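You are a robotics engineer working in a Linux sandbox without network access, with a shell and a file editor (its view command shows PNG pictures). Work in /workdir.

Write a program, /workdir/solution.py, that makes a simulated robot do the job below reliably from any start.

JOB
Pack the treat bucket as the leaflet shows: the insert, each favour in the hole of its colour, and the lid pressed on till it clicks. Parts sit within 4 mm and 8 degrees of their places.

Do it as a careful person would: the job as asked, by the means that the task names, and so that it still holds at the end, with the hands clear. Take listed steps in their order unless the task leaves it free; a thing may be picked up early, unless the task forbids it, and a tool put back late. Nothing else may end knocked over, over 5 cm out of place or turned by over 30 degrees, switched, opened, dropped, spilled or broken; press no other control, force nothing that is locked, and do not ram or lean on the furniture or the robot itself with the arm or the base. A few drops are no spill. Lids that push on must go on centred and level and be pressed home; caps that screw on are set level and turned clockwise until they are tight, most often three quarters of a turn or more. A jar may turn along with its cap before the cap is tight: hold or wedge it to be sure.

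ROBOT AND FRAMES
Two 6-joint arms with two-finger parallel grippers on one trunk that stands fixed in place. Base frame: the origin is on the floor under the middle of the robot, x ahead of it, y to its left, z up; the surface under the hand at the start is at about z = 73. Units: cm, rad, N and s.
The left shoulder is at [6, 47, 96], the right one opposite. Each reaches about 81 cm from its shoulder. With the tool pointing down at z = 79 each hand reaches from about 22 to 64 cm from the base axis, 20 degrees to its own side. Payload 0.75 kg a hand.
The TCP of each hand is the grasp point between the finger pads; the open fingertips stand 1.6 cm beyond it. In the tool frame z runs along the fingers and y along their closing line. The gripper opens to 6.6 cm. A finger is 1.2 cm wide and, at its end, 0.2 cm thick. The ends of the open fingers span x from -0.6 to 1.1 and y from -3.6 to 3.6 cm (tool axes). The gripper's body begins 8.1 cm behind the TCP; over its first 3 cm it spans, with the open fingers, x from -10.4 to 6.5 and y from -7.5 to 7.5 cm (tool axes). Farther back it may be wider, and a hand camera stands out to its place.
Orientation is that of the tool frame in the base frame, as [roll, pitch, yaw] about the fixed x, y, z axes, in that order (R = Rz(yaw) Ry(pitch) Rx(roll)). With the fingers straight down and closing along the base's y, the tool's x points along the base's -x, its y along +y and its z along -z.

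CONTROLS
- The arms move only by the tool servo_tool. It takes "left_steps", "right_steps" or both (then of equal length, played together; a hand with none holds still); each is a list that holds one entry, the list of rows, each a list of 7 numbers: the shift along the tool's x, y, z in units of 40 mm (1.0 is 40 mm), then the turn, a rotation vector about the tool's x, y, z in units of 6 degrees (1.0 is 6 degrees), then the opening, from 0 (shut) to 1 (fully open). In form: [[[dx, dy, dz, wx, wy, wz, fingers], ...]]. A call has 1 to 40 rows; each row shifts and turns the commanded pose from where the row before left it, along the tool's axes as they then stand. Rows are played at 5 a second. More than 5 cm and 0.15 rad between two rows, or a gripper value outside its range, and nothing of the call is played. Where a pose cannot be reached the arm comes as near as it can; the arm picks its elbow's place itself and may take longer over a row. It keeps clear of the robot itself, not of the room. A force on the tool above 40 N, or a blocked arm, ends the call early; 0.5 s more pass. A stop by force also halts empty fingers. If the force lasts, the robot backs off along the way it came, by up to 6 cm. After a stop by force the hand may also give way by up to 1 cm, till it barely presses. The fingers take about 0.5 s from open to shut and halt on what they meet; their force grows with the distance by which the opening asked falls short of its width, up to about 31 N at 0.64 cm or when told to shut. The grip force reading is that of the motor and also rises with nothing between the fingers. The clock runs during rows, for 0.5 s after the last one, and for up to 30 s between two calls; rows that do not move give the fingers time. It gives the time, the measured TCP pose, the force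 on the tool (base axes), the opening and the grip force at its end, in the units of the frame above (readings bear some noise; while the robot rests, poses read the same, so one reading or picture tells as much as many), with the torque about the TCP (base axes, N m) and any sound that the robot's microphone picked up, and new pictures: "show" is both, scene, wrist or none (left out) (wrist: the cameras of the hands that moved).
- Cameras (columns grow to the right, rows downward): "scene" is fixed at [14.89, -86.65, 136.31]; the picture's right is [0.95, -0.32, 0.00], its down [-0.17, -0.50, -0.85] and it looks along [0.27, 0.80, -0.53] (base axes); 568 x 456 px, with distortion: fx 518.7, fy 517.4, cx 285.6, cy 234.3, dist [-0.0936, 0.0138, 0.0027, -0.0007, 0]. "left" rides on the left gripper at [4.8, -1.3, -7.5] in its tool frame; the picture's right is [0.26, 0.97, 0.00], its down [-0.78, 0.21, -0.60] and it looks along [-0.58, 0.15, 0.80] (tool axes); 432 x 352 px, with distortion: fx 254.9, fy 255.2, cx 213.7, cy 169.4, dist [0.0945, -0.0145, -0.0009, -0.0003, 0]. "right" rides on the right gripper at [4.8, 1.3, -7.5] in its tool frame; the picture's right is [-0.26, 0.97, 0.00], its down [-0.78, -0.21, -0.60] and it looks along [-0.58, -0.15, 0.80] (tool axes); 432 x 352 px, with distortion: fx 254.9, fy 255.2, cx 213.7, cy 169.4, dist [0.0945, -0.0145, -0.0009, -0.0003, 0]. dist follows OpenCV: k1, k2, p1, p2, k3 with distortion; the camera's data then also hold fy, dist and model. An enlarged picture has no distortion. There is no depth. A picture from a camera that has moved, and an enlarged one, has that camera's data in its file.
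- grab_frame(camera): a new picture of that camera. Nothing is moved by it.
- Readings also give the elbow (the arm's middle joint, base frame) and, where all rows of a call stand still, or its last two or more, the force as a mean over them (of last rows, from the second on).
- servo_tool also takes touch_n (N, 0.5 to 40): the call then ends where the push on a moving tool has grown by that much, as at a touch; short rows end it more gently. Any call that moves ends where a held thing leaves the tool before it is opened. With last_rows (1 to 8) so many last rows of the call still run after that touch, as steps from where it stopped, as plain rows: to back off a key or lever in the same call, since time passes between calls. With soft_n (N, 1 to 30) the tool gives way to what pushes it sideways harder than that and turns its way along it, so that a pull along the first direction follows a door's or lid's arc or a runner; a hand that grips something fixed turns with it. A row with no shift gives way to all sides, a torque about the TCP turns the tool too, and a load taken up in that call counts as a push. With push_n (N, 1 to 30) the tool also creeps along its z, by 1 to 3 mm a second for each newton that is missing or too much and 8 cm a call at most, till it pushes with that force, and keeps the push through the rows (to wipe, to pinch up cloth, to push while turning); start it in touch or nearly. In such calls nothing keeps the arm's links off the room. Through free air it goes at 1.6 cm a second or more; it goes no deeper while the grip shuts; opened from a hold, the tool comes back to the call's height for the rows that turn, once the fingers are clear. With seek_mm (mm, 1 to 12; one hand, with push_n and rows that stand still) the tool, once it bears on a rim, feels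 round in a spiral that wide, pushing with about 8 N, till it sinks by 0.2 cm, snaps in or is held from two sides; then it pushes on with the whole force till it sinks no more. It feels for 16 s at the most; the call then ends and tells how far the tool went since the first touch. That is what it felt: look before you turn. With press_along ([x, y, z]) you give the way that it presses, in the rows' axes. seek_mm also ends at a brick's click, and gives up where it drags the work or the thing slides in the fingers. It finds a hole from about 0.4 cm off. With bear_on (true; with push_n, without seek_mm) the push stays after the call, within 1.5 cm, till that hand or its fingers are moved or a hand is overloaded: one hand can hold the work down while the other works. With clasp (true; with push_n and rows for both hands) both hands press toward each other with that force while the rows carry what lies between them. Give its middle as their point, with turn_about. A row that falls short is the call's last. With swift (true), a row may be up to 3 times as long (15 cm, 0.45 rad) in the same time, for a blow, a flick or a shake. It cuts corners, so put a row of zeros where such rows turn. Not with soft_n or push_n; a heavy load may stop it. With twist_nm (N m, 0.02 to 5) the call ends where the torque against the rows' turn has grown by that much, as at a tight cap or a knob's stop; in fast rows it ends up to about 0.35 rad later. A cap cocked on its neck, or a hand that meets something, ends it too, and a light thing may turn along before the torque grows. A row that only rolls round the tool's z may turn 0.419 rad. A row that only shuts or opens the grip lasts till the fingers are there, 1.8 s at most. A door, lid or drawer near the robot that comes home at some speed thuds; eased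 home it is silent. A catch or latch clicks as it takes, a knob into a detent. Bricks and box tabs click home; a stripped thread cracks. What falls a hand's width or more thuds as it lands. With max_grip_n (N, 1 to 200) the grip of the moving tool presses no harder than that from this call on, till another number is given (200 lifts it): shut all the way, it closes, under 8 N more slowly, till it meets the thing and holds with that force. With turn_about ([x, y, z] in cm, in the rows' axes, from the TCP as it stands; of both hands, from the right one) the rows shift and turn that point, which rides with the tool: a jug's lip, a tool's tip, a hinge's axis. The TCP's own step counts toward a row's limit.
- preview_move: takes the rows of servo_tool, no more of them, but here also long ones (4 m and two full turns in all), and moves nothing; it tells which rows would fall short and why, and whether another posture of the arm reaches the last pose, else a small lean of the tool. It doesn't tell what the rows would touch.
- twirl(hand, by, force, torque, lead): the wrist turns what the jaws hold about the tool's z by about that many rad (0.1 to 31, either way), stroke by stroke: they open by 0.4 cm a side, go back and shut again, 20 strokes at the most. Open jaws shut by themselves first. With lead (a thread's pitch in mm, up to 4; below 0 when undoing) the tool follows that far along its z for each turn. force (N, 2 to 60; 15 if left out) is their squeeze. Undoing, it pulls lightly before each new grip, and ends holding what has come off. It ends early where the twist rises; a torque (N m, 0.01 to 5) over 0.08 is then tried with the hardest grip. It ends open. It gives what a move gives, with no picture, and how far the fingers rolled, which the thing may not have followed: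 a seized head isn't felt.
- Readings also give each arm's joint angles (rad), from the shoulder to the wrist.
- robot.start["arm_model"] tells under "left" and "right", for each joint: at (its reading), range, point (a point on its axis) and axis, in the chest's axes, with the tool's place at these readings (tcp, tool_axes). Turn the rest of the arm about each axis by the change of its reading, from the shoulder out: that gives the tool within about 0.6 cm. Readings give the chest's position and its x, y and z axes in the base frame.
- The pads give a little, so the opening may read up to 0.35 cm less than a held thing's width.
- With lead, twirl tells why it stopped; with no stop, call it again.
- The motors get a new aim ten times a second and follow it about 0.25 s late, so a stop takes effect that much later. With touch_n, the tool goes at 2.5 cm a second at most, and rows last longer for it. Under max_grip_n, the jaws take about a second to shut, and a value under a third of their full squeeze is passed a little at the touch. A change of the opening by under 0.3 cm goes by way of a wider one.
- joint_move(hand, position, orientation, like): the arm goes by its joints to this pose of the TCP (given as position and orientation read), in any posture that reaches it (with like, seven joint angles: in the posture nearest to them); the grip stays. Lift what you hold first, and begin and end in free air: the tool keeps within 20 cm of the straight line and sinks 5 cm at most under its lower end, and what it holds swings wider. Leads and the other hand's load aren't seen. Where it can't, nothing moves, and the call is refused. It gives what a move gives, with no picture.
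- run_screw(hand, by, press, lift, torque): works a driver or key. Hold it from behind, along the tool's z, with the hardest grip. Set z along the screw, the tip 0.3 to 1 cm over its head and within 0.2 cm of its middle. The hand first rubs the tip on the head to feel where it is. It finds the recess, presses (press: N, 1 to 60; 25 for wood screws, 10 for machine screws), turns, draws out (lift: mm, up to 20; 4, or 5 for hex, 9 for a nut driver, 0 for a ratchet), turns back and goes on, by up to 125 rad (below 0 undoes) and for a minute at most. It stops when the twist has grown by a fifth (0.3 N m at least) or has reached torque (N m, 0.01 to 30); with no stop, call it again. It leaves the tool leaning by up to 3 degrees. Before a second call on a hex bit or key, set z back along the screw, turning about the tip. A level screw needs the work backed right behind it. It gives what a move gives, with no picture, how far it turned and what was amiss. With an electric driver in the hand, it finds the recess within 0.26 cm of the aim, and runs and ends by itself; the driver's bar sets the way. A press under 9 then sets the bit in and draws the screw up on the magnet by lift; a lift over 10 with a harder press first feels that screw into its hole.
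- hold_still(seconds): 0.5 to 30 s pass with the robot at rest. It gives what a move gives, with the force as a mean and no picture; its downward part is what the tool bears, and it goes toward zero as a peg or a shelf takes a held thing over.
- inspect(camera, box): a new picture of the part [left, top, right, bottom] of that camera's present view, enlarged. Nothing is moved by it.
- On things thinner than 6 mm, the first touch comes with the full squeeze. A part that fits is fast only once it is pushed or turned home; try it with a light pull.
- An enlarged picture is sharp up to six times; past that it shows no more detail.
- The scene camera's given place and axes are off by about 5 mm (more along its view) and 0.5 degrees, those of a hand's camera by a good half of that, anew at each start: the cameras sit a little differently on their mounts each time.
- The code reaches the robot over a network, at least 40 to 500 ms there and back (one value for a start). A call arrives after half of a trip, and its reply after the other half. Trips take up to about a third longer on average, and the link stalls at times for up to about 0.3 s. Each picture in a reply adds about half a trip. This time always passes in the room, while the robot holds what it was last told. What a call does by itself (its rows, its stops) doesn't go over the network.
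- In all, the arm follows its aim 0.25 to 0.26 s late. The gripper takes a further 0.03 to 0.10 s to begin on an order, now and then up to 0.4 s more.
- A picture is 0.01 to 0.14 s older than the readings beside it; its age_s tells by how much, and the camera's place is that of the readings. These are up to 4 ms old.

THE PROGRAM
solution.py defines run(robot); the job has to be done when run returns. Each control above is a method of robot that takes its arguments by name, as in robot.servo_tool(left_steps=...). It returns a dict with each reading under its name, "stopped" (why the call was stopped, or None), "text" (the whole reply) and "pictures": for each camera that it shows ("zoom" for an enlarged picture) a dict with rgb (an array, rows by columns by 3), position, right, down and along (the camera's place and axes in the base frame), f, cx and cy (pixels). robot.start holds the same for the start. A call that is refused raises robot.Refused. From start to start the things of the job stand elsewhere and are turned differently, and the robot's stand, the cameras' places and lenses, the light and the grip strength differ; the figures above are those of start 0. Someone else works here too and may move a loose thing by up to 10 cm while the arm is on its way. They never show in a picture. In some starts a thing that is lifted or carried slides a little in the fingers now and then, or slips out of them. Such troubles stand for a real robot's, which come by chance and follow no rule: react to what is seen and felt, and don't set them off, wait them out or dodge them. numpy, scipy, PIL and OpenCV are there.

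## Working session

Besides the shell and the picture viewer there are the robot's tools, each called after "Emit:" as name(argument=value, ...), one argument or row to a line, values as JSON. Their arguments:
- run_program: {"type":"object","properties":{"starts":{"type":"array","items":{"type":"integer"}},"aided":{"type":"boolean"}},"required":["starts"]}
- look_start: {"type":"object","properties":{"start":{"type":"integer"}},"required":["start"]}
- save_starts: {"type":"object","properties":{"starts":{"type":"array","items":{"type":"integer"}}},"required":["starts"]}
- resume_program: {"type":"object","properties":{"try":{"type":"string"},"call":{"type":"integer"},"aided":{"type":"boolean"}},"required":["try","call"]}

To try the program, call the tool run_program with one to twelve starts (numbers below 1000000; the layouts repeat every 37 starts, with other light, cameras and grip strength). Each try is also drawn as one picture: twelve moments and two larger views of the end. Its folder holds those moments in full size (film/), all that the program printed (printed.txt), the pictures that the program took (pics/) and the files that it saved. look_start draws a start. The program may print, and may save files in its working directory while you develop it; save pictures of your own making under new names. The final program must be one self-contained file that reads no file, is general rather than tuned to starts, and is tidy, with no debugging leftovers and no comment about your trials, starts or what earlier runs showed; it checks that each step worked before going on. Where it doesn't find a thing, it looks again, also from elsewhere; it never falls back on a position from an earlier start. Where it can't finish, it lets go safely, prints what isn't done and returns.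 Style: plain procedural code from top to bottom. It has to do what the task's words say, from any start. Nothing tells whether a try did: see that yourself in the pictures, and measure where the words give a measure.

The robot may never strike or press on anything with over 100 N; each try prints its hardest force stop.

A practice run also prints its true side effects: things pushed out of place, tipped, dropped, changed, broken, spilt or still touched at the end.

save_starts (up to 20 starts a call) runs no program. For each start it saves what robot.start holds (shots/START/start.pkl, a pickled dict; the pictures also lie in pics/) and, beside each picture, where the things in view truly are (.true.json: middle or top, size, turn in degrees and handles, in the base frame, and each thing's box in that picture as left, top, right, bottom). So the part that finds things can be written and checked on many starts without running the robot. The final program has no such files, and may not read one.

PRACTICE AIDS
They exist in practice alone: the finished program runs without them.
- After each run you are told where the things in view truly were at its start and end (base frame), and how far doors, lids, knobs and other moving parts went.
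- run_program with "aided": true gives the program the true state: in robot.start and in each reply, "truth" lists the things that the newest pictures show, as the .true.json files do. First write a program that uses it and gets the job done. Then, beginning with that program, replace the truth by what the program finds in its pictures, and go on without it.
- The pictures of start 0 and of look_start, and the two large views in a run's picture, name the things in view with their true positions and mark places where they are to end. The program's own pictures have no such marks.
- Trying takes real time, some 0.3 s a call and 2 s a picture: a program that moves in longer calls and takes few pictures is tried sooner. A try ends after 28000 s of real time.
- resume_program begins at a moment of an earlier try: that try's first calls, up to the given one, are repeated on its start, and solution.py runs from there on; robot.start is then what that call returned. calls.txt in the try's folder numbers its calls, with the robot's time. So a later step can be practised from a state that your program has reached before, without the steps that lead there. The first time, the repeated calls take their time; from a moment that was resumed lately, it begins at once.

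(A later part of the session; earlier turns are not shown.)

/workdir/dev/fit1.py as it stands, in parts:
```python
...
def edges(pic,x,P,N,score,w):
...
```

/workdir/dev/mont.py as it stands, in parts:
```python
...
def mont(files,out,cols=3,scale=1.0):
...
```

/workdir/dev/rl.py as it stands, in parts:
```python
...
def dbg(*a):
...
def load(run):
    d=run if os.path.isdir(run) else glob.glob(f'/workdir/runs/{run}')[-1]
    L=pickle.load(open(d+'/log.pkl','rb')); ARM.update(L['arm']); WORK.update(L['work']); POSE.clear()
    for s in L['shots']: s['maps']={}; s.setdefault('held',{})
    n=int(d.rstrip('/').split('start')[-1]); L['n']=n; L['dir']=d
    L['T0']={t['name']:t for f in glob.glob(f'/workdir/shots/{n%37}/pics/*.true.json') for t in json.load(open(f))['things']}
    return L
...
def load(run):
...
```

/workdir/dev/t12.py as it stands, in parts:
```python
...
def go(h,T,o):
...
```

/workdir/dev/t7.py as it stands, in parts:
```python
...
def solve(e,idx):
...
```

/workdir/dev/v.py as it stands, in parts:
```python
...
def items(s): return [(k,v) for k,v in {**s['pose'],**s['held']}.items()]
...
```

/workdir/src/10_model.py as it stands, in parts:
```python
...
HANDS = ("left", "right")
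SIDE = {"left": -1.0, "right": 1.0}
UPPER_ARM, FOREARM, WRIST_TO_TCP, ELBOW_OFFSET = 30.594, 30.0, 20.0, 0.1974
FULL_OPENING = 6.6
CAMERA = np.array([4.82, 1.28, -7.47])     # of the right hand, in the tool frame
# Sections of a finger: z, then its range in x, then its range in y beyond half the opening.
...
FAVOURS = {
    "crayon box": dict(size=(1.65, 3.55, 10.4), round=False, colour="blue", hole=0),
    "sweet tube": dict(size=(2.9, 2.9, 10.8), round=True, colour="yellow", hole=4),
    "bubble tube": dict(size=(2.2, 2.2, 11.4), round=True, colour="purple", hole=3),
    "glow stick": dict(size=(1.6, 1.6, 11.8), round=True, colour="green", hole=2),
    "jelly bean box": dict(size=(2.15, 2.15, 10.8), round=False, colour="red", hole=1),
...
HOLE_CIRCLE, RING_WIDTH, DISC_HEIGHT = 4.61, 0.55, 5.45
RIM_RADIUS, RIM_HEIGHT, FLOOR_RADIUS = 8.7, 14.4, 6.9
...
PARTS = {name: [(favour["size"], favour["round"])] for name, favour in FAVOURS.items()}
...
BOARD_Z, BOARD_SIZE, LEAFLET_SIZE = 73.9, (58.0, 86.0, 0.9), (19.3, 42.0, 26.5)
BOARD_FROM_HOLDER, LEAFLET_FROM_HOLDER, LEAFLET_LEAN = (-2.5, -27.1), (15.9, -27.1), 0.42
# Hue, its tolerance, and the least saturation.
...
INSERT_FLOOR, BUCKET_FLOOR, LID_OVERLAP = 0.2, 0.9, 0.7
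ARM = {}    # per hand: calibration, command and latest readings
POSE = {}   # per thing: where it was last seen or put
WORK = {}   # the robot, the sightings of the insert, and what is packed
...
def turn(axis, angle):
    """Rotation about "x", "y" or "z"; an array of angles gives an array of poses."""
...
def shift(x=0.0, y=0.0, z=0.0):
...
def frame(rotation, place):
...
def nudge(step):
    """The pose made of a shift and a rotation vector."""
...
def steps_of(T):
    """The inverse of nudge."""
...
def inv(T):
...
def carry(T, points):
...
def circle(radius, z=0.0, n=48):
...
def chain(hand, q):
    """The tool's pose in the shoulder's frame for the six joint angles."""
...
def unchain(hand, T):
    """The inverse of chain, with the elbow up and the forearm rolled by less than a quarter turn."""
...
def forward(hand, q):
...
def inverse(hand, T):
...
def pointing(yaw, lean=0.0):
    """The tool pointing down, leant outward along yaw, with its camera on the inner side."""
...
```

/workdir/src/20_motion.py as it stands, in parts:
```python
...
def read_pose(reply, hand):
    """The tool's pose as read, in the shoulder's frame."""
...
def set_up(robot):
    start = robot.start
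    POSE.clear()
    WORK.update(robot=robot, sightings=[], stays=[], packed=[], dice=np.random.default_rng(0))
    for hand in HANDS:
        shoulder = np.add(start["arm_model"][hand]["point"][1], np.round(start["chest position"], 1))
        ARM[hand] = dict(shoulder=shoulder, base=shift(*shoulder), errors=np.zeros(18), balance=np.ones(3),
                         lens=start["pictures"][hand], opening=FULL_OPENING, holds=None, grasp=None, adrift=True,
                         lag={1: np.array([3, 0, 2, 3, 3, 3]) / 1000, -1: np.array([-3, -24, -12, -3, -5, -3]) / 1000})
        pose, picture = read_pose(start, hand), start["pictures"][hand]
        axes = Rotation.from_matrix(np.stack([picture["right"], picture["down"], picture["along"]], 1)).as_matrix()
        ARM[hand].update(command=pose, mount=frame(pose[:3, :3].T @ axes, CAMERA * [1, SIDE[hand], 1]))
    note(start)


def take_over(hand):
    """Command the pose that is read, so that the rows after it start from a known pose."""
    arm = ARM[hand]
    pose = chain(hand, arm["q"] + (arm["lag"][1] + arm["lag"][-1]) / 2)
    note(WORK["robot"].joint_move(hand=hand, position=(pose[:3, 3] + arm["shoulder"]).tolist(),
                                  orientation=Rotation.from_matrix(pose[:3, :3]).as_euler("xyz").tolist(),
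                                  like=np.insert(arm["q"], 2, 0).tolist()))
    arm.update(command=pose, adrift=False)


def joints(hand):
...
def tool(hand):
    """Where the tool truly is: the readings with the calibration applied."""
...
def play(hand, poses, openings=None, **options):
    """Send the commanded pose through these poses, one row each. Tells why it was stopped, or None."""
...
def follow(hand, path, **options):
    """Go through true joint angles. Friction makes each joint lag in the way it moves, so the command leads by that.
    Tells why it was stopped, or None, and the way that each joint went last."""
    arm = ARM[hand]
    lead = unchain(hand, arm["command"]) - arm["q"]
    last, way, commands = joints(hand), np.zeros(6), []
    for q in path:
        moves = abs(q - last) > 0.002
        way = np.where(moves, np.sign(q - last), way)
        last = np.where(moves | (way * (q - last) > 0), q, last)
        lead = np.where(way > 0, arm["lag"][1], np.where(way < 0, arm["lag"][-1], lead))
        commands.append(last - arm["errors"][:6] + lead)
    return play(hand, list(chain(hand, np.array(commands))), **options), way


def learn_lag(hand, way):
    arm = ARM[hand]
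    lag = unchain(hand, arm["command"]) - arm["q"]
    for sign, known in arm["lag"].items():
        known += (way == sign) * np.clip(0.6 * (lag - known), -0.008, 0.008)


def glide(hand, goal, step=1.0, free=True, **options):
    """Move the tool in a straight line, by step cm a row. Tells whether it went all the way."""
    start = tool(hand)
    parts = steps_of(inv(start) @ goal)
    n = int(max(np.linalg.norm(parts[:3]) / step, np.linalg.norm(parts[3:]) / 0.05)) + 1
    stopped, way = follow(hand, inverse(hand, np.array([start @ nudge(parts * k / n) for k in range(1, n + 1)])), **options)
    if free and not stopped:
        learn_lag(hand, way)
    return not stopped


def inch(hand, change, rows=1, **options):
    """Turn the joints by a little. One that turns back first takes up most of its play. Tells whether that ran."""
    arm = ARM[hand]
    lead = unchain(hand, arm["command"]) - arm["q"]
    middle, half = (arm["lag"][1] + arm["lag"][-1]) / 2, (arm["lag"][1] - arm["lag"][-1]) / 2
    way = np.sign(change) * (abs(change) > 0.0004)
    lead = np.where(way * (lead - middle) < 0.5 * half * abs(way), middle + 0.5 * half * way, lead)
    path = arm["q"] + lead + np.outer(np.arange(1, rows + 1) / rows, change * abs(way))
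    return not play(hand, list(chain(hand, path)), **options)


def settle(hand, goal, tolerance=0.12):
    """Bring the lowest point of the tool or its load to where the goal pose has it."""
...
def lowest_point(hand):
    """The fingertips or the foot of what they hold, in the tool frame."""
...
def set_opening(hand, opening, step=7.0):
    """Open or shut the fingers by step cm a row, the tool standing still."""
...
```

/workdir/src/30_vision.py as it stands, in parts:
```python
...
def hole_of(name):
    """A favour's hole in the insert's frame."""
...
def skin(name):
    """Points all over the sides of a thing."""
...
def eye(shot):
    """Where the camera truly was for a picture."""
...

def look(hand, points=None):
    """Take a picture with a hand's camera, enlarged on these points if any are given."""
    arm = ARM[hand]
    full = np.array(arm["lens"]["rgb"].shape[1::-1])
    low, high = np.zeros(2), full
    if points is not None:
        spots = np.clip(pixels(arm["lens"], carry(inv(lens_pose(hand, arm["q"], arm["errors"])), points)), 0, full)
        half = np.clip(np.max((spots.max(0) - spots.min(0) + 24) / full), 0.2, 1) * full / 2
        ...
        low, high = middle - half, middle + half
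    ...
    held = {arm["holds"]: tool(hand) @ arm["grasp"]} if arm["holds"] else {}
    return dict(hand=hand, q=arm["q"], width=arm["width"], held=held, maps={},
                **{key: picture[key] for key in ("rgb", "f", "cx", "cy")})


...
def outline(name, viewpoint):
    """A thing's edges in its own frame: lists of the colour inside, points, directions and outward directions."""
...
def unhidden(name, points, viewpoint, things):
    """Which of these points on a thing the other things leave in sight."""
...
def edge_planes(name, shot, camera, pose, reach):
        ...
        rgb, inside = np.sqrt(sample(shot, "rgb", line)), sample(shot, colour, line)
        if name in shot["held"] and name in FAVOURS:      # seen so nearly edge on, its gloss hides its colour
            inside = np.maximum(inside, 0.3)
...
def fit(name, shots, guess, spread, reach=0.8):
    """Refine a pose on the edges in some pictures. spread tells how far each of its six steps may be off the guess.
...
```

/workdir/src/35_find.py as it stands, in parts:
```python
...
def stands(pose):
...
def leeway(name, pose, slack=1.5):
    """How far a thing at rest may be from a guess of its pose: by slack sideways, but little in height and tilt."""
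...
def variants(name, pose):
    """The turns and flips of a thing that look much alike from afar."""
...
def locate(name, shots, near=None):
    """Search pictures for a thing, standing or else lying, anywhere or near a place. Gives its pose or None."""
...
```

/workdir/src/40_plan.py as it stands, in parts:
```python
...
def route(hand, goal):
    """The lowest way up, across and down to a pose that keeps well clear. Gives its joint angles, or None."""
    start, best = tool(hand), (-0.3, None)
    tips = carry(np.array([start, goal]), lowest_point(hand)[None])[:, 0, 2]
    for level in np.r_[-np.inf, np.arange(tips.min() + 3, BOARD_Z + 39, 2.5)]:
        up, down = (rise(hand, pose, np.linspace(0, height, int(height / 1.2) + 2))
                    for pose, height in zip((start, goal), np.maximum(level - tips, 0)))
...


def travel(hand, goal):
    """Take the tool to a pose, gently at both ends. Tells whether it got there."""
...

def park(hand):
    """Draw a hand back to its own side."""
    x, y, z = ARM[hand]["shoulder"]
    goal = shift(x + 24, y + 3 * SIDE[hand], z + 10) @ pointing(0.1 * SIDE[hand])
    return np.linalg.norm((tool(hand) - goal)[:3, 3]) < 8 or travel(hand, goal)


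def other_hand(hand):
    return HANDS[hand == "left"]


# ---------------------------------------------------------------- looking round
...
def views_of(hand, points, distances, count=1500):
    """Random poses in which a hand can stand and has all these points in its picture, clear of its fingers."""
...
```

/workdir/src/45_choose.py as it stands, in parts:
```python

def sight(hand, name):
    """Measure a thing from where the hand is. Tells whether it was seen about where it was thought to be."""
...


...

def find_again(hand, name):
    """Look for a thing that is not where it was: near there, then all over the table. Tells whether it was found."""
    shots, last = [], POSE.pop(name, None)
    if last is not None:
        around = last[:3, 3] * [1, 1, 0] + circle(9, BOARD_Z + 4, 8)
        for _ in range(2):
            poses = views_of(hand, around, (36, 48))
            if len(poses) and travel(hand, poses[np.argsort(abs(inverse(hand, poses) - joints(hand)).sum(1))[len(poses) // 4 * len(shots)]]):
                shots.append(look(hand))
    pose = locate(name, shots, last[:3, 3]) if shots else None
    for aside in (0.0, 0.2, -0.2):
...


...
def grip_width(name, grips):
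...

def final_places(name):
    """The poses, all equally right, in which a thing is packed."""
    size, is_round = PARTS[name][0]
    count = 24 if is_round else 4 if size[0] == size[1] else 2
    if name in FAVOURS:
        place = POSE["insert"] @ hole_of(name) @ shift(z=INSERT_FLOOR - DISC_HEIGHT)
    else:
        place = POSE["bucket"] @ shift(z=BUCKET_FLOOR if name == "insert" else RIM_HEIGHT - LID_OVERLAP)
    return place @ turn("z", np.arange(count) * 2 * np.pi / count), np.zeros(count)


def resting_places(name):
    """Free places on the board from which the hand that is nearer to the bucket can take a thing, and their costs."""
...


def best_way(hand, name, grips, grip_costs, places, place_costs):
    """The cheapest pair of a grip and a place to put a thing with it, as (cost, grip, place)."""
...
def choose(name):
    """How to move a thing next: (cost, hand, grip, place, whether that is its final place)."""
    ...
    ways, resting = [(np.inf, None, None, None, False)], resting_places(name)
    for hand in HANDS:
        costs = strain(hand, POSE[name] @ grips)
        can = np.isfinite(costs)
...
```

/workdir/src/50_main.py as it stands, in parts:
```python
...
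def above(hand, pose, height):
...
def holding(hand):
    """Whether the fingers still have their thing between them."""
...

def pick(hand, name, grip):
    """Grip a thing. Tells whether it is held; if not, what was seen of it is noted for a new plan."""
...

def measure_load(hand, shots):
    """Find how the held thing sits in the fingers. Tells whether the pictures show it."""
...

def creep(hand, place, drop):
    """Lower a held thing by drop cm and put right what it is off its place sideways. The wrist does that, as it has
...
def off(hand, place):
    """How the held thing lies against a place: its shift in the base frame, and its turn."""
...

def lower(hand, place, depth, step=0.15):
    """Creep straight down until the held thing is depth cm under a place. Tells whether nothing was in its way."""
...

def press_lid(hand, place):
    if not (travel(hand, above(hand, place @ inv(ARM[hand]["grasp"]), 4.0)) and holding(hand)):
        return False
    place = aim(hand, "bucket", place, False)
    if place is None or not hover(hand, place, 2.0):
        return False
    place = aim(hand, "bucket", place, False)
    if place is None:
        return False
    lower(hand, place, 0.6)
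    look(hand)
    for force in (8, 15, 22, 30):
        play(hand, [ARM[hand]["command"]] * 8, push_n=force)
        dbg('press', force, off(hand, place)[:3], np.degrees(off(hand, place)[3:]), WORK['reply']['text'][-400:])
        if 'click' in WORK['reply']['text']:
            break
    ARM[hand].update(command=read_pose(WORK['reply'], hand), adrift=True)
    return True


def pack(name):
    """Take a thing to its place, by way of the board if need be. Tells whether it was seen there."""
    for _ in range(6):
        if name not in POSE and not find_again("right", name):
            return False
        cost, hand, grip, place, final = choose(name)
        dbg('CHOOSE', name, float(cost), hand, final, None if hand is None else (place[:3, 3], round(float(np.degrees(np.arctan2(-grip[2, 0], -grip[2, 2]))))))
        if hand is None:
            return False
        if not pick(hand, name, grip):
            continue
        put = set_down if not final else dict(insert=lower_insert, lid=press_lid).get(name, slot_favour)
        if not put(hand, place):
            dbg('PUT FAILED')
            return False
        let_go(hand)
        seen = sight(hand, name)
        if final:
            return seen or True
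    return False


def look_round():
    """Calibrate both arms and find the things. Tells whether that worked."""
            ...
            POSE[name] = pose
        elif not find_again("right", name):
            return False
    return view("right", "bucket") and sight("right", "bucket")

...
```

```bash
cd /workdir && export OMP_NUM_THREADS=1 && cat > dev/t14.py <<'E'
from rl import *
def lagdata(L):
    out={h:[] for h in HANDS}; cmd={h:None for h in HANDS}; lastq={}; way={h:np.zeros(6) for h in HANDS}
    for n,k,r in L['calls']:
        if n=='inspect': continue
        for h in HANDS:
            q=unchain(h,read_pose(r,h))
            if n=='joint_move' and k['hand']==h:
                cmd[h]=frame(Rotation.from_euler('xyz',k['orientation']).as_matrix(),np.array(k['position'])-ARM[h]['shoulder'])
            elif h+'_steps' in k and cmd[h] is not None:
                if r['stopped'] or 'push_n' in k: cmd[h]=None; continue
                qs=[unchain(h,cmd[h])]
                for row in k[h+'_steps'][0]:
                    cmd[h]=cmd[h]@nudge(np.r_[np.array(row[:3])*4,np.radians(np.array(row[3:6])*6)]); qs.append(unchain(h,cmd[h]))
                qs=np.array(qs)
                if len(qs)>4:
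                    d=qs[-1]-qs[-5]; mono=(np.abs(np.diff(qs[-5:],axis=0)).sum(0)<1.1*abs(d))&(abs(d)>0.035)
                    out[h].append(np.r_[qs[-1]-q,np.sign(d)*mono,q,r[h+'_grip_width']])
    return {h:np.array(v) for h,v in out.items()}
if __name__=='__main__':
  for d in sorted(sum([glob.glob('runs/'+a) for a in sys.argv[1:]],[])):
    L=load(d); D=lagdata(L)
    for h in HANDS:
        X=D[h]; o=[]
        if len(X)<10: continue
        q=X[:,12:18]; s1=np.sin(q[:,1]+ELBOW_OFFSET); s2=np.sin(q[:,1]+q[:,2])
        for j in range(6):
            m=X[:,6+j]!=0; w=X[m,6+j]; y=1000*X[m,j]
            t=(s1+0.6*s2)[m] if j==1 else s2[m]
            A=np.c_[np.ones(m.sum()),w]
            if j==1: A=np.c_[A,t,w*abs(t)]
            if m.sum()<5: o.append('-'); continue
            x=np.linalg.lstsq(A,y,rcond=None)[0]; o.append(' '.join('%.1f'%v for v in x)+' (%.1f)'%np.std(y-A@x))
        print(L['n'],h[0],len(X),' | '.join(o))
E
python dev/t14.py '010*' '011*'
```

```text
0 l 31 -0.5 3.7 (2.2) | -2.0 4.7 -15.0 7.8 (2.4) | -6.0 6.7 (3.1) | -2.5 9.4 (2.4) | -2.0 5.1 (3.1) | 1.7 2.5 (4.7)
0 r 29 -0.3 3.7 (3.0) | -5.7 -2.3 -10.6 14.3 (4.2) | -11.7 6.9 (6.8) | -0.2 9.7 (3.6) | 3.1 5.0 (4.3) | 0.5 3.3 (5.4)
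5 l 22 -1.7 2.2 (3.8) | -1.3 4.8 -16.2 8.6 (2.1) | -5.6 6.8 (3.8) | -2.1 7.3 (6.6) | -1.7 2.6 (4.3) | -2.1 1.3 (4.8)
5 r 30 -0.7 3.2 (3.8) | 1.5 7.4 -16.9 5.2 (2.1) | -10.0 7.1 (3.7) | 5.2 4.2 (5.1) | 2.4 3.8 (4.4) | -2.2 4.5 (5.4)
9 l 21 -0.9 5.2 (1.9) | 0.9 3.6 -17.9 8.2 (3.2) | -7.7 8.6 (4.2) | -0.1 5.6 (4.8) | -2.0 6.1 (3.0) | -0.8 3.4 (4.0)
9 r 29 0.1 2.7 (3.0) | -5.6 2.3 -10.8 10.7 (3.3) | -10.5 11.1 (6.3) | -0.6 3.9 (5.4) | -2.4 5.6 (4.3) | 0.2 3.9 (4.5)
0 l 39 -0.0 6.0 (12.0) | 0.4 6.2 -17.2 9.7 (5.3) | -8.6 7.5 (6.6) | -2.0 8.0 (2.7) | 0.4 5.4 (4.4) | 2.1 6.5 (6.9)
0 r 31 -0.8 3.3 (2.5) | -2.5 3.4 -14.3 9.3 (3.2) | -5.5 6.5 (7.3) | 1.2 3.5 (5.6) | -1.3 4.5 (4.2) | 0.4 3.9 (5.5)
3 l 51 -1.3 3.3 (2.9) | -1.1 1.4 -12.1 9.2 (4.2) | -12.6 9.5 (5.6) | 0.4 6.1 (3.9) | 2.9 5.7 (4.2) | -1.1 6.5 (6.1)
3 r 63 0.8 2.7 (1.9) | -3.9 1.9 -13.8 11.9 (2.2) | -2.3 8.8 (7.0) | 0.1 6.0 (3.2) | -4.7 4.0 (5.1) | 1.7 4.4 (5.4)
5 l 22 -1.5 1.3 (3.1) | -4.4 7.3 -11.4 3.6 (2.8) | -7.6 7.6 (3.3) | 2.4 0.1 (5.5) | -0.4 4.9 (4.0) | -3.6 0.1 (7.1)
5 r 38 1.0 2.5 (3.6) | -3.3 5.0 -11.0 7.0 (2.8) | -14.3 9.3 (6.7) | -2.5 6.7 (4.6) | 2.8 4.3 (4.6) | 3.2 3.5 (6.7)
9 l 53 -1.6 3.3 (3.0) | 1.3 2.8 -19.3 9.8 (3.1) | -8.1 8.3 (5.5) | 0.2 4.7 (4.7) | -1.0 5.1 (4.8) | 1.4 3.6 (6.4)
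9 r 67 -1.1 2.6 (3.2) | -1.2 4.5 -16.9 9.4 (2.7) | -6.3 8.8 (3.9) | 1.1 3.5 (5.0) | -2.6 4.0 (3.1) | -1.5 1.8 (4.9)
```

```bash
cd /workdir && export OMP_NUM_THREADS=1 && python - <<'E'
import sys; sys.path.insert(0,'dev')
from rl import *
ims=[]
for n in range(0,36,2):
    st=pickle.load(open(f'shots/{n}/start.pkl','rb')); p=st['pictures']['scene']
    T={t['name']:t for t in json.load(open(glob.glob(f'shots/{n}/pics/*scene*.true.json')[0]))['things']}
    b=T['treat bucket']['box']; cx,cy=(b[0]+b[2])//2,(b[1]+b[3])//2
    ims.append(cv2.resize(p['rgb'][max(cy-95,0):cy+95,cx-110:cx+110,::-1],(264,228)))
mont(ims,'out/a.png',6)
E
```

```text
(no output)
```

View /workdir/out/a.png

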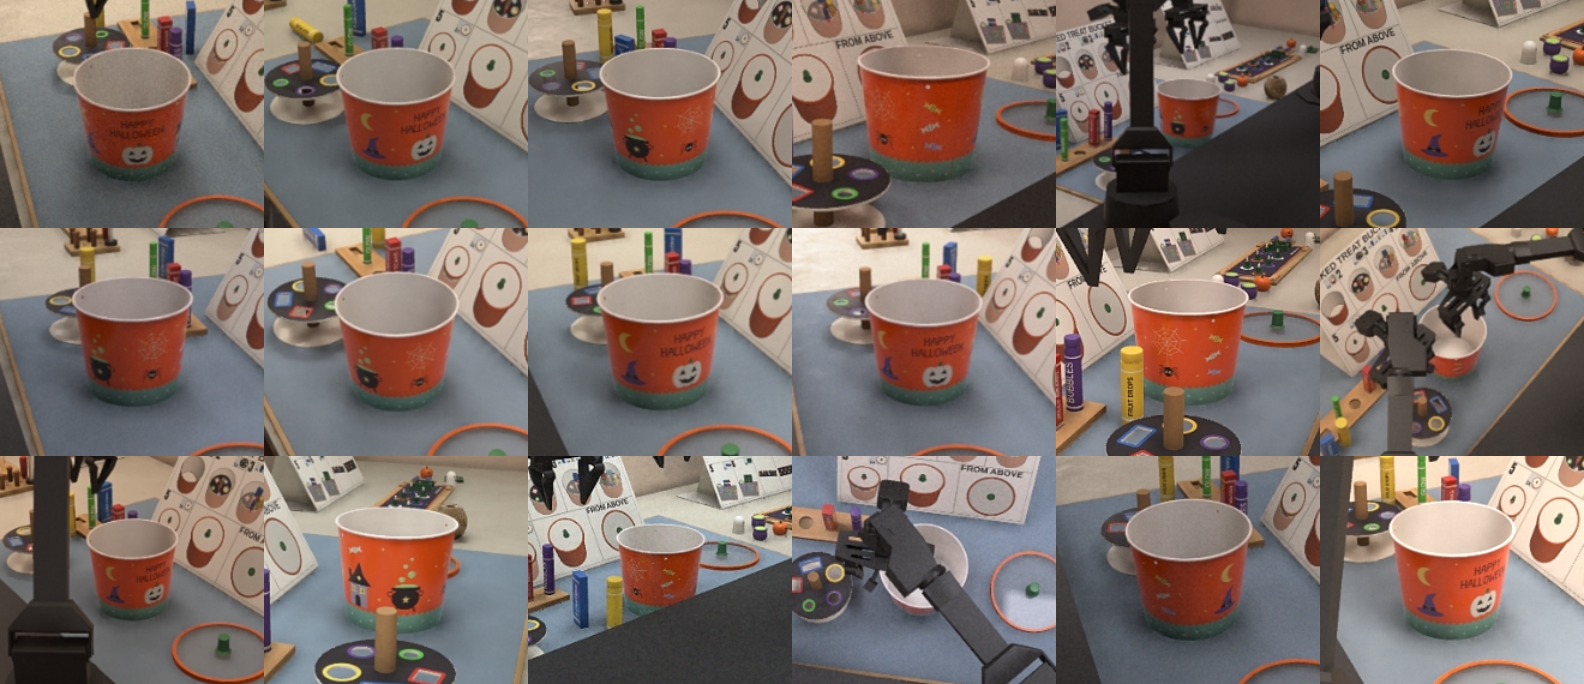

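```bash
cd /workdir && export OMP_NUM_THREADS=1 && python - <<'E'
def sub(f,a,b,n=1):
    s=open(f).read(); assert s.count(a)>=1,(f,a); open(f,'w').write(s.replace(a,b) if n==0 else s.replace(a,b,n))
def between(f,a,b,new):
    s=open(f).read(); i=s.index(a); j=s.index(b,i) if b else len(s); open(f,'w').write(s[:i]+new+s[j:])
M='src/20_motion.py'
sub(M,'''
                         lag={1: np.array([3, 0, 2, 3, 3, 3]) / 1000, -1: np.array([-3, -24, -12, -3, -5, -3]) / 1000})''','''
                         drift=np.zeros((3, 6)))''')
sub(M,'''def take_over(hand):''','''def lag(hand, way, q):
    """How far the command has to be ahead of each joint to move it one way (1 or -1), or to leave it unstrained (0).
    At the shoulder that grows with the leverage of the arm's weight."""
    leverage = np.sin(q[1] + ELBOW_OFFSET) + 0.6 * np.sin(q[1] + q[2])
    way = np.broadcast_to(way, 6).astype(int)
    return (SAG + FRICTION * way + ARM[hand]["drift"][way, np.arange(6)]
            + leverage * (0.009 * way - 0.014) * np.eye(6)[1])


def take_over(hand):''')
sub(M,'''    pose = chain(hand, arm["q"] + (arm["lag"][1] + arm["lag"][-1]) / 2)
''','''    arm["drift"] -= arm["drift"][0]
    pose = chain(hand, arm["q"] + lag(hand, 0, arm["q"]))
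''')
sub(M,'''        lead = np.where(way > 0, arm["lag"][1], np.where(way < 0, arm["lag"][-1], lead))
''','''        lead = np.where(way != 0, lag(hand, way, q), lead)
''')
between(M,'def learn_lag','def glide','''def learn_lag(hand, way):
    arm = ARM[hand]
    surprise = np.clip(unchain(hand, arm["command"]) - arm["q"] - lag(hand, way, arm["q"]), -0.012, 0.012)
    arm["drift"] += abs(way) * surprise * (0.45 + 0.15 * np.outer([0, 1, -1], way))


''')
sub(M,'''    middle, half = (arm["lag"][1] + arm["lag"][-1]) / 2, (arm["lag"][1] - arm["lag"][-1]) / 2
    way = np.sign(change) * (abs(change) > 0.0004)
    lead = np.where(way * (lead - middle) < 0.5 * half * abs(way), middle + 0.5 * half * way, lead)
''','''    way = np.sign(change) * (abs(change) > 0.0004)
    least = (lag(hand, 0, arm["q"]) + lag(hand, way, arm["q"])) / 2
    lead = np.where(way * (lead - least) < 0, least, lead)
''')
sub('src/10_model.py','CAMERA = ','''SAG, FRICTION = np.array([0, -2, -8, 0, 0, 0]) / 1000, np.array([3, 4, 8, 5, 4.5, 4]) / 1000      # per joint, in rad
CAMERA = ''')
sub('src/10_model.py','BOARD_FROM_HOLDER, LEAFLET','CLEAR_Z = BOARD_Z + RIM_HEIGHT + 2.5     # over everything but the leaflet\nBOARD_FROM_HOLDER, LEAFLET')

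V='src/30_vision.py'
sub(V,'def look(hand, points=None):','def look(hand, points=None, near=None):')
sub(V,'''"""Take a picture with a hand's camera, enlarged on these points if any are given."""''','''"""Take a picture with a hand's camera, enlarged on these points if any are given. near names a thing that is
    about to be gripped or has just been let go."""''')
sub(V,'held=held, maps={},','held=held, near=near or arm["holds"], maps={},')
sub(V,'if name in shot["held"] and name in FAVOURS:','if name == shot["near"] and name in FAVOURS:')

P='src/40_plan.py'
sub(P,'''    """The lowest way up, across and down to a pose that keeps well clear. Gives its joint angles, or None."""''','''    """The lowest way up over all things, across and down to a pose that keeps well clear; a short way may be straight.
    Gives its joint angles, or None."""''')
sub(P,'''    tips = carry(np.array([start, goal]), lowest_point(hand)[None])[:, 0, 2]
    for level in np.r_[-np.inf, np.arange(tips.min() + 3, BOARD_Z + 39, 2.5)]:
''','''    ends = carry(np.array([start, goal]), lowest_point(hand)[None])[:, 0]
    tips, short = ends[:, 2], np.linalg.norm(ends[0, :2] - ends[1, :2]) < 1.5
    for level in [-np.inf] * int(short) + list(np.arange(CLEAR_Z, BOARD_Z + 39, 2.5)):
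''')
between(P,'def park','def other_hand','''def park(hand):
    """Draw a hand back to its own side, with its camera on the bucket."""
    place, turned = ARM[hand]["shoulder"] + [24, 3 * SIDE[hand], 12], pointing(0.1 * SIDE[hand])
    if "bucket" in POSE:
        x, y, z = POSE["bucket"][:3, 3] + [0, 0, RIM_HEIGHT - 4] - place
        turned = pointing(np.arctan2(y, x), np.clip(np.arctan2(np.hypot(x, y), -z) - 0.45, 0, 0.8))
    goal = shift(*place) @ turned
    return np.abs(inverse(hand, goal) - joints(hand)).max() < 0.15 or travel(hand, goal)


''')

C='src/45_choose.py'
between(C,'def sight','def find_again','''def symmetries(name):
    """The turns about its length that leave a thing looking the same."""
    size, is_round = PARTS[name][0]
    count = 24 if is_round else 4 if size[0] == size[1] else 2
    return turn("z", np.arange(count) * 2 * np.pi / count)


def sight(hand, name, near=False):
    """Measure a thing from where the hand is. Tells whether it was seen about where it was thought to be."""
    known, results = POSE[name], []
    shot = look(hand, carry(known, skin(name) * [1.15, 1.15, 1]), near and name)
    for guess in [known] if near else variants(name, known):
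        pose, support, _ = fit(name, [shot], guess, leeway(name, guess, 1.0))
        results.append((pose, support + 0.03 * (not results)))
        if stands(guess) and support > 0.85:
            break
    pose, support = max(results, key=lambda result: result[1])
    if not PARTS[name][0][1]:
        pose = max(pose @ symmetries(name), key=lambda alike: alike[:3, 0] @ known[:3, 0])
    dbg('sight', hand, name, shot['id'], (pose - known)[:3, 3], np.degrees(steps_of(inv(known) @ pose)[3:]), np.array([r[1] for r in results]))
    if support > 0.55:
        POSE[name] = pose
    return support > 0.55


def view(hand, name, like):
    """Go to a pose, near to some joint angles, from which a thing shows well. Tells whether there was one."""
    points = carry(POSE[name], np.vstack([edges[1] for edges in outline(name, np.array([0.0, 0.0, 60.0]))])[::4])
    poses = views_of(hand, points, (22, 38), 3000)
    poses = poses[carry(poses, lowest_point(hand)[None])[:, 0, 2] > CLEAR_Z]
    way = np.linalg.norm((inverse(hand, poses) - like) * [2, 1.5, 1, 1, 1, 0.4], axis=1)
    order = np.argsort(way)[:60]
    if not len(order):
        return False
    shown = [unhidden(name, points, (poses[i] @ ARM[hand]["mount"])[:3, 3], POSE).mean() for i in order]
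    return travel(hand, poses[order[np.argmax(shown - 0.3 * way[order])]])


def bucket_moved(hand):
    """Check on the bucket with a parked hand. If it has been moved, note that for all that is in it."""
    known = POSE["bucket"]
    shot = look(hand, carry(known, circle(RIM_RADIUS + 11, RIM_HEIGHT, 12)))
    pose, support, _ = fit("bucket", [shot], known, leeway("bucket", known), 1.0)
    dbg('watch', hand, shot['id'], (pose - known)[:3, 3], float(support))
    if support < 0.5:
        pose = locate("bucket", [shot], known[:3, 3])
    if pose is None or np.linalg.norm((pose - known)[:2, 3]) < 1.5:
        return False
    dbg('BUCKET MOVED', (pose - known)[:3, 3])
    for name in ["bucket", *WORK["packed"]]:
        POSE[name] = shift(*(pose - known)[:2, 3]) @ POSE[name]
    return True


''')
between(C,'def final_places','def resting_places','''def final_places(name):
    """The poses, all equally right, in which a thing is packed, and their costs."""
    if name in FAVOURS:
        place = POSE["insert"] @ hole_of(name) @ shift(z=INSERT_FLOOR - DISC_HEIGHT)
    else:
        place = shift(*POSE["bucket"][:2, 3], BOARD_Z + (BUCKET_FLOOR if name == "insert" else RIM_HEIGHT - LID_OVERLAP))
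    return place @ symmetries(name), np.zeros(len(symmetries(name)))


''')

A='src/50_main.py'
between(A,'def pick','def measure_load','''def shifted(before, after):
    """Whether two poses differ so much that a plan made for the one does not hold for the other."""
    return np.abs(steps_of(inv(before) @ after) / [1, 1, 1, 0.15, 0.15, 0.15]).max() > 1


def pick(hand, name, grip):
    """Grip a thing. Tells whether it is held; if not, what was seen of it is noted for a new plan."""
    arm, width, planned = ARM[hand], float(grip_width(name, grip)), POSE[name]
    if not (park(other_hand(hand)) and set_opening(hand, width + 1.6)):
        return False
    if view(hand, name, inverse(hand, planned @ grip)) and not sight(hand, name):
        del POSE[name]
        return False
    if shifted(planned, POSE[name]) or not approach(hand, above(hand, POSE[name] @ grip, 4.5)):
        return False
    if not sight(hand, name, True):
        del POSE[name]
        return False
    goal = POSE[name] @ grip
    if shifted(planned, POSE[name]):
        return False
    if not (settle(hand, above(hand, goal, 4.0), 0.3) and glide(hand, goal, 0.7) and settle(hand, goal, 0.15)):
        dbg('approach failed', (tool(hand) - goal)[:3, 3])
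        return False
    dbg('at grip', steps_of(inv(goal) @ tool(hand)))
    set_opening(hand, 0.0, 0.4)
    dbg('gripped', name, arm['width'], width, steps_of(inv(goal) @ tool(hand)))
    grasp = inv(tool(hand)) @ POSE[name]
    grasp[1, 3] = inv(grip)[1, 3]
    arm.update(holds=name, grasp=grasp)
    if not holding(hand):
        let_go(hand)
        return False
    del POSE[name]
    return glide(hand, above(hand, tool(hand), 2.5), 0.5, False)


def approach(hand, goal):
    """Go high over a pose, see that the bucket is still where it was, and come down. Tells whether all that went."""
    height = CLEAR_Z - carry(goal, lowest_point(hand)[None])[0, 2]
    return (travel(hand, above(hand, goal, max(height, 0))) and not bucket_moved(other_hand(hand))
            and (height < 0.5 or travel(hand, goal)))


def let_go(hand):
    """Ease off, open the fingers gently and draw them up, clear of the thing."""
    arm = ARM[hand]
    play(hand, [chain(hand, arm["q"] + lag(hand, 0, arm["q"]))])
    POSE[arm["holds"]], arm["holds"] = load(hand), None
    set_opening(hand, arm["width"] + 1.0, 0.4)
    glide(hand, above(hand, tool(hand), 5.0), 0.6)


''')
between(A,'def creep','def off','''def creep(hand, place, drop, steer=True):
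    """Lower a held thing by drop cm and put right what it is off its place sideways. The wrist does that, as it has
    the least friction. Tells whether the move ran."""
    change = inverse(hand, shift(z=-drop) @ tool(hand)) - joints(hand)
    trials = joints(hand) + change + np.vstack([np.zeros(6), 1e-4 * np.eye(6)[3:]])
    misses = steps_of(inv(place) @ forward(hand, trials) @ ARM[hand]["grasp"])[:, [0, 1, 5]]
    change[3:] -= steer * np.clip(np.linalg.solve((misses[1:] - misses[0]).T / 1e-4, misses[0]), -0.02, 0.02)
    return inch(hand, change)


''')
between(A,'def lower(','def press_lid','''def lower(hand, place, depth, force, step):
    """Creep straight down until the held thing is depth cm under a place, pushing by about force N at the most.
    Tells whether nothing was in its way."""
    slack, unhindered, free = 0.8, np.inf, True     # slack: how much farther to command without the thing following
    while off(hand, place)[2] > -depth:
        before = off(hand, place)[2]
        if not creep(hand, place, step, free):
            return False
        gone, push = before - off(hand, place)[2], WORK["reply"][hand + "_wrist_force"][2]
        free = gone > 0.6 * step
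        slack, unhindered = (0.6, min(unhindered, push)) if free else (slack - step + gone, unhindered)
        dbg('  creep', off(hand, place)[:3], np.degrees(off(hand, place)[3:]), slack, np.array(WORK['reply'][hand + '_wrist_force']))
        if slack < 0 or (not free and push > unhindered + force):
            return False
    return True


def centre(hand, place):
    """Bring the held thing right over a place."""
    for _ in range(6):
        if np.abs(off(hand, place)[[0, 1, 5]] / [0.06, 0.06, 0.012]).max() < 1 or not creep(hand, place, 0.03):
            break
        dbg('  align', off(hand, place)[:3], np.degrees(off(hand, place)[3:]))


def hover(hand, place, height, **options):
    """Bring the held thing to a height over a place."""
    goal = shift(z=height) @ place @ inv(ARM[hand]["grasp"])
    return glide(hand, goal, 0.7, **options) and settle(hand, goal, 0.2)


def land(hand, place):
    """Lower the held thing until it stands. Tells whether it then is at the place."""
    if hover(hand, place, 0.7, touch_n=12):
        lower(hand, place, 0.7, 4, 0.22)
    dbg('landed', off(hand, place)[:3], np.degrees(off(hand, place)[3:]))
    return holding(hand) and abs(off(hand, place)[2]) < 0.6


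def set_down(hand, place):
    """Stand the held thing on the board."""
    arm = ARM[hand]
    if not (approach(hand, above(hand, place @ inv(arm["grasp"]), 3.0)) and holding(hand)):
        return False
    return measure_load(hand, [look(hand, carry(load(hand), skin(arm["holds"])))]) and land(hand, place)


def lower_insert(hand, place):
    if not (approach(hand, above(hand, place @ inv(ARM[hand]["grasp"]), CLEAR_Z - place[2, 3])) and holding(hand)):
        return False
    return (measure_load(hand, [look(hand)]) and hover(hand, place, RIM_HEIGHT + 0.5)
            and hover(hand, place, 6.0, touch_n=12) and land(hand, place))


def aim(hand, target, place, close):
    """See the held thing and its target together. Gives the place on the target as it now is, or None."""
    known = POSE[target]
    shots = [look(hand)] + [look(hand, carry(place, circle(3.0)))] if close else [look(hand)]
    pose, support, doubt = fit(target, shots, known, leeway(target, known, 1.0), 0.8)
    dbg('aim', target, (pose - known)[:3, 3], np.degrees(steps_of(inv(known) @ pose)[3:]), float(support), doubt[:3])
    if support < 0.5 or not measure_load(hand, shots):
        return None
    POSE[target] = pose
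    return pose @ inv(known) @ place


def slot_favour(hand, place):
    mouth = place @ shift(z=DISC_HEIGHT - INSERT_FLOOR)
    if not (approach(hand, above(hand, mouth @ inv(ARM[hand]["grasp"]), 3.0)) and holding(hand)):
        return False
    mouth = aim(hand, "insert", mouth, False)
    for attempt in range(5):
        if mouth is None or not hover(hand, mouth, 0.9):
            return False
        mouth = aim(hand, "insert", mouth, True)
        if mouth is None:
            return False
        centre(hand, mouth)
        if lower(hand, mouth, 0.7, 8, 0.15):
            return land(hand, mouth @ shift(z=INSERT_FLOOR - DISC_HEIGHT))
        dbg('BLOCKED', look(hand, carry(mouth, circle(3.0)))['id'])
    return False


''')
between(A,'def press_lid','def look_round','''def press_lid(hand, place):
    if not (approach(hand, above(hand, place @ inv(ARM[hand]["grasp"]), 4.0)) and holding(hand)):
        return False
    place = aim(hand, "bucket", place, False)
    if place is None or not hover(hand, place, 2.0):
        return False
    place = aim(hand, "bucket", place, False)
    if place is None:
        return False
    centre(hand, place)
    lower(hand, place, 0.6, 5, 0.15)
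    look(hand)
    for force in (8, 15, 22, 30):
        play(hand, [ARM[hand]["command"]] * 8, push_n=force)
        dbg('press', force, off(hand, place)[:3], np.degrees(off(hand, place)[3:]), WORK['reply']['text'][-400:])
        if 'click' in WORK['reply']['text']:
            break
    ARM[hand].update(command=read_pose(WORK['reply'], hand), adrift=True)
    return True


def put(hand, place, final):
    """Put the held thing at a place; if that fails, at its final place or on the board as things then are.
    Tells whether it is at its final place."""
    name = ARM[hand]["holds"]
    for attempt in range(5):
        method = dict(insert=lower_insert, lid=press_lid).get(name, slot_favour) if final else set_down
        if place is not None and method(hand, place):
            let_go(hand)
            return final
        dbg('PUT FAILED', ARM[hand]['width'])
        if not holding(hand):
            break
        final = final and attempt < 2
        places = final_places(name) if final else resting_places(name)
        place = best_way(hand, name, inv(ARM[hand]["grasp"])[None], [0], *places)[2]
    if holding(hand):
        let_go(hand)
    ARM[hand]["holds"] = None
    return False


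def pack(name):
    """Take a thing to its place, by way of the board if need be. Tells whether it was seen there."""
    hand = "right"
    for _ in range(10):
        if name not in POSE and not find_again(hand, name):
            return False
        cost, hand, grip, place, final = choose(name)
        dbg('CHOOSE', name, float(cost), hand, final, None if hand is None else (place[:3, 3], round(float(np.degrees(np.arctan2(-grip[2, 0], -grip[2, 2]))))))
        if hand is None:
            return False
        WORK["last seen"] = POSE[name][:3, 3]
        if pick(hand, name, grip) and put(hand, place, final):
            return sight(hand, name, True) or True
    return False


''')
sub(A,'view("right", "bucket") and','view("right", "bucket", joints("right")) and')
sub(A,'''                break
    for hand in HANDS:''','''                break
            WORK["packed"].append(name)
    for hand in HANDS:''')
sub(A,'''        elif not find_again("right", name):''','''        elif not find_again("right", name):''')
between(C,'def find_again','    pose = locate(name, shots, last','''def find_again(hand, name):
    """Look for a thing that is not where it was: near there, then all over the table. Tells whether it was found."""
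    shots, last = [], WORK.get("last seen")
    if last is not None:
        around = last * [1, 1, 0] + circle(9, BOARD_Z + 4, 8)
        for _ in range(2):
            poses = views_of(hand, around, (36, 48))
            if len(poses) and travel(hand, poses[np.argsort(abs(inverse(hand, poses) - joints(hand)).sum(1))[len(poses) // 4 * len(shots)]]):
                shots.append(look(hand))
''')
sub(C,'locate(name, shots, last[:3, 3]) if shots','locate(name, shots, last) if shots')
E
sed -i "s/s.setdefault('held',{})/s.setdefault('held',{}); s.setdefault('near',None)/" dev/rl.py; ./build.sh && python dev/t12.py 3 8 2>&1 | tail
```

```text
1357 solution.py
3 |ins r35:7 R0:0 |cra l30:6 R-10:2 |swe l0:6 R0:2 |bub l25:6 R0:1 |glo l0:5 R5:0 |jel l15:6 R0:2 |lid R0:2 1013 10s
8 |ins l0:6 R0:0 |cra l30:6 R-10:2 |swe l75:8 R0:2 |bub R-15:6 |glo l0:5 R0:0 |jel l15:6 R0:2 |lid R0:2 953 8s
```

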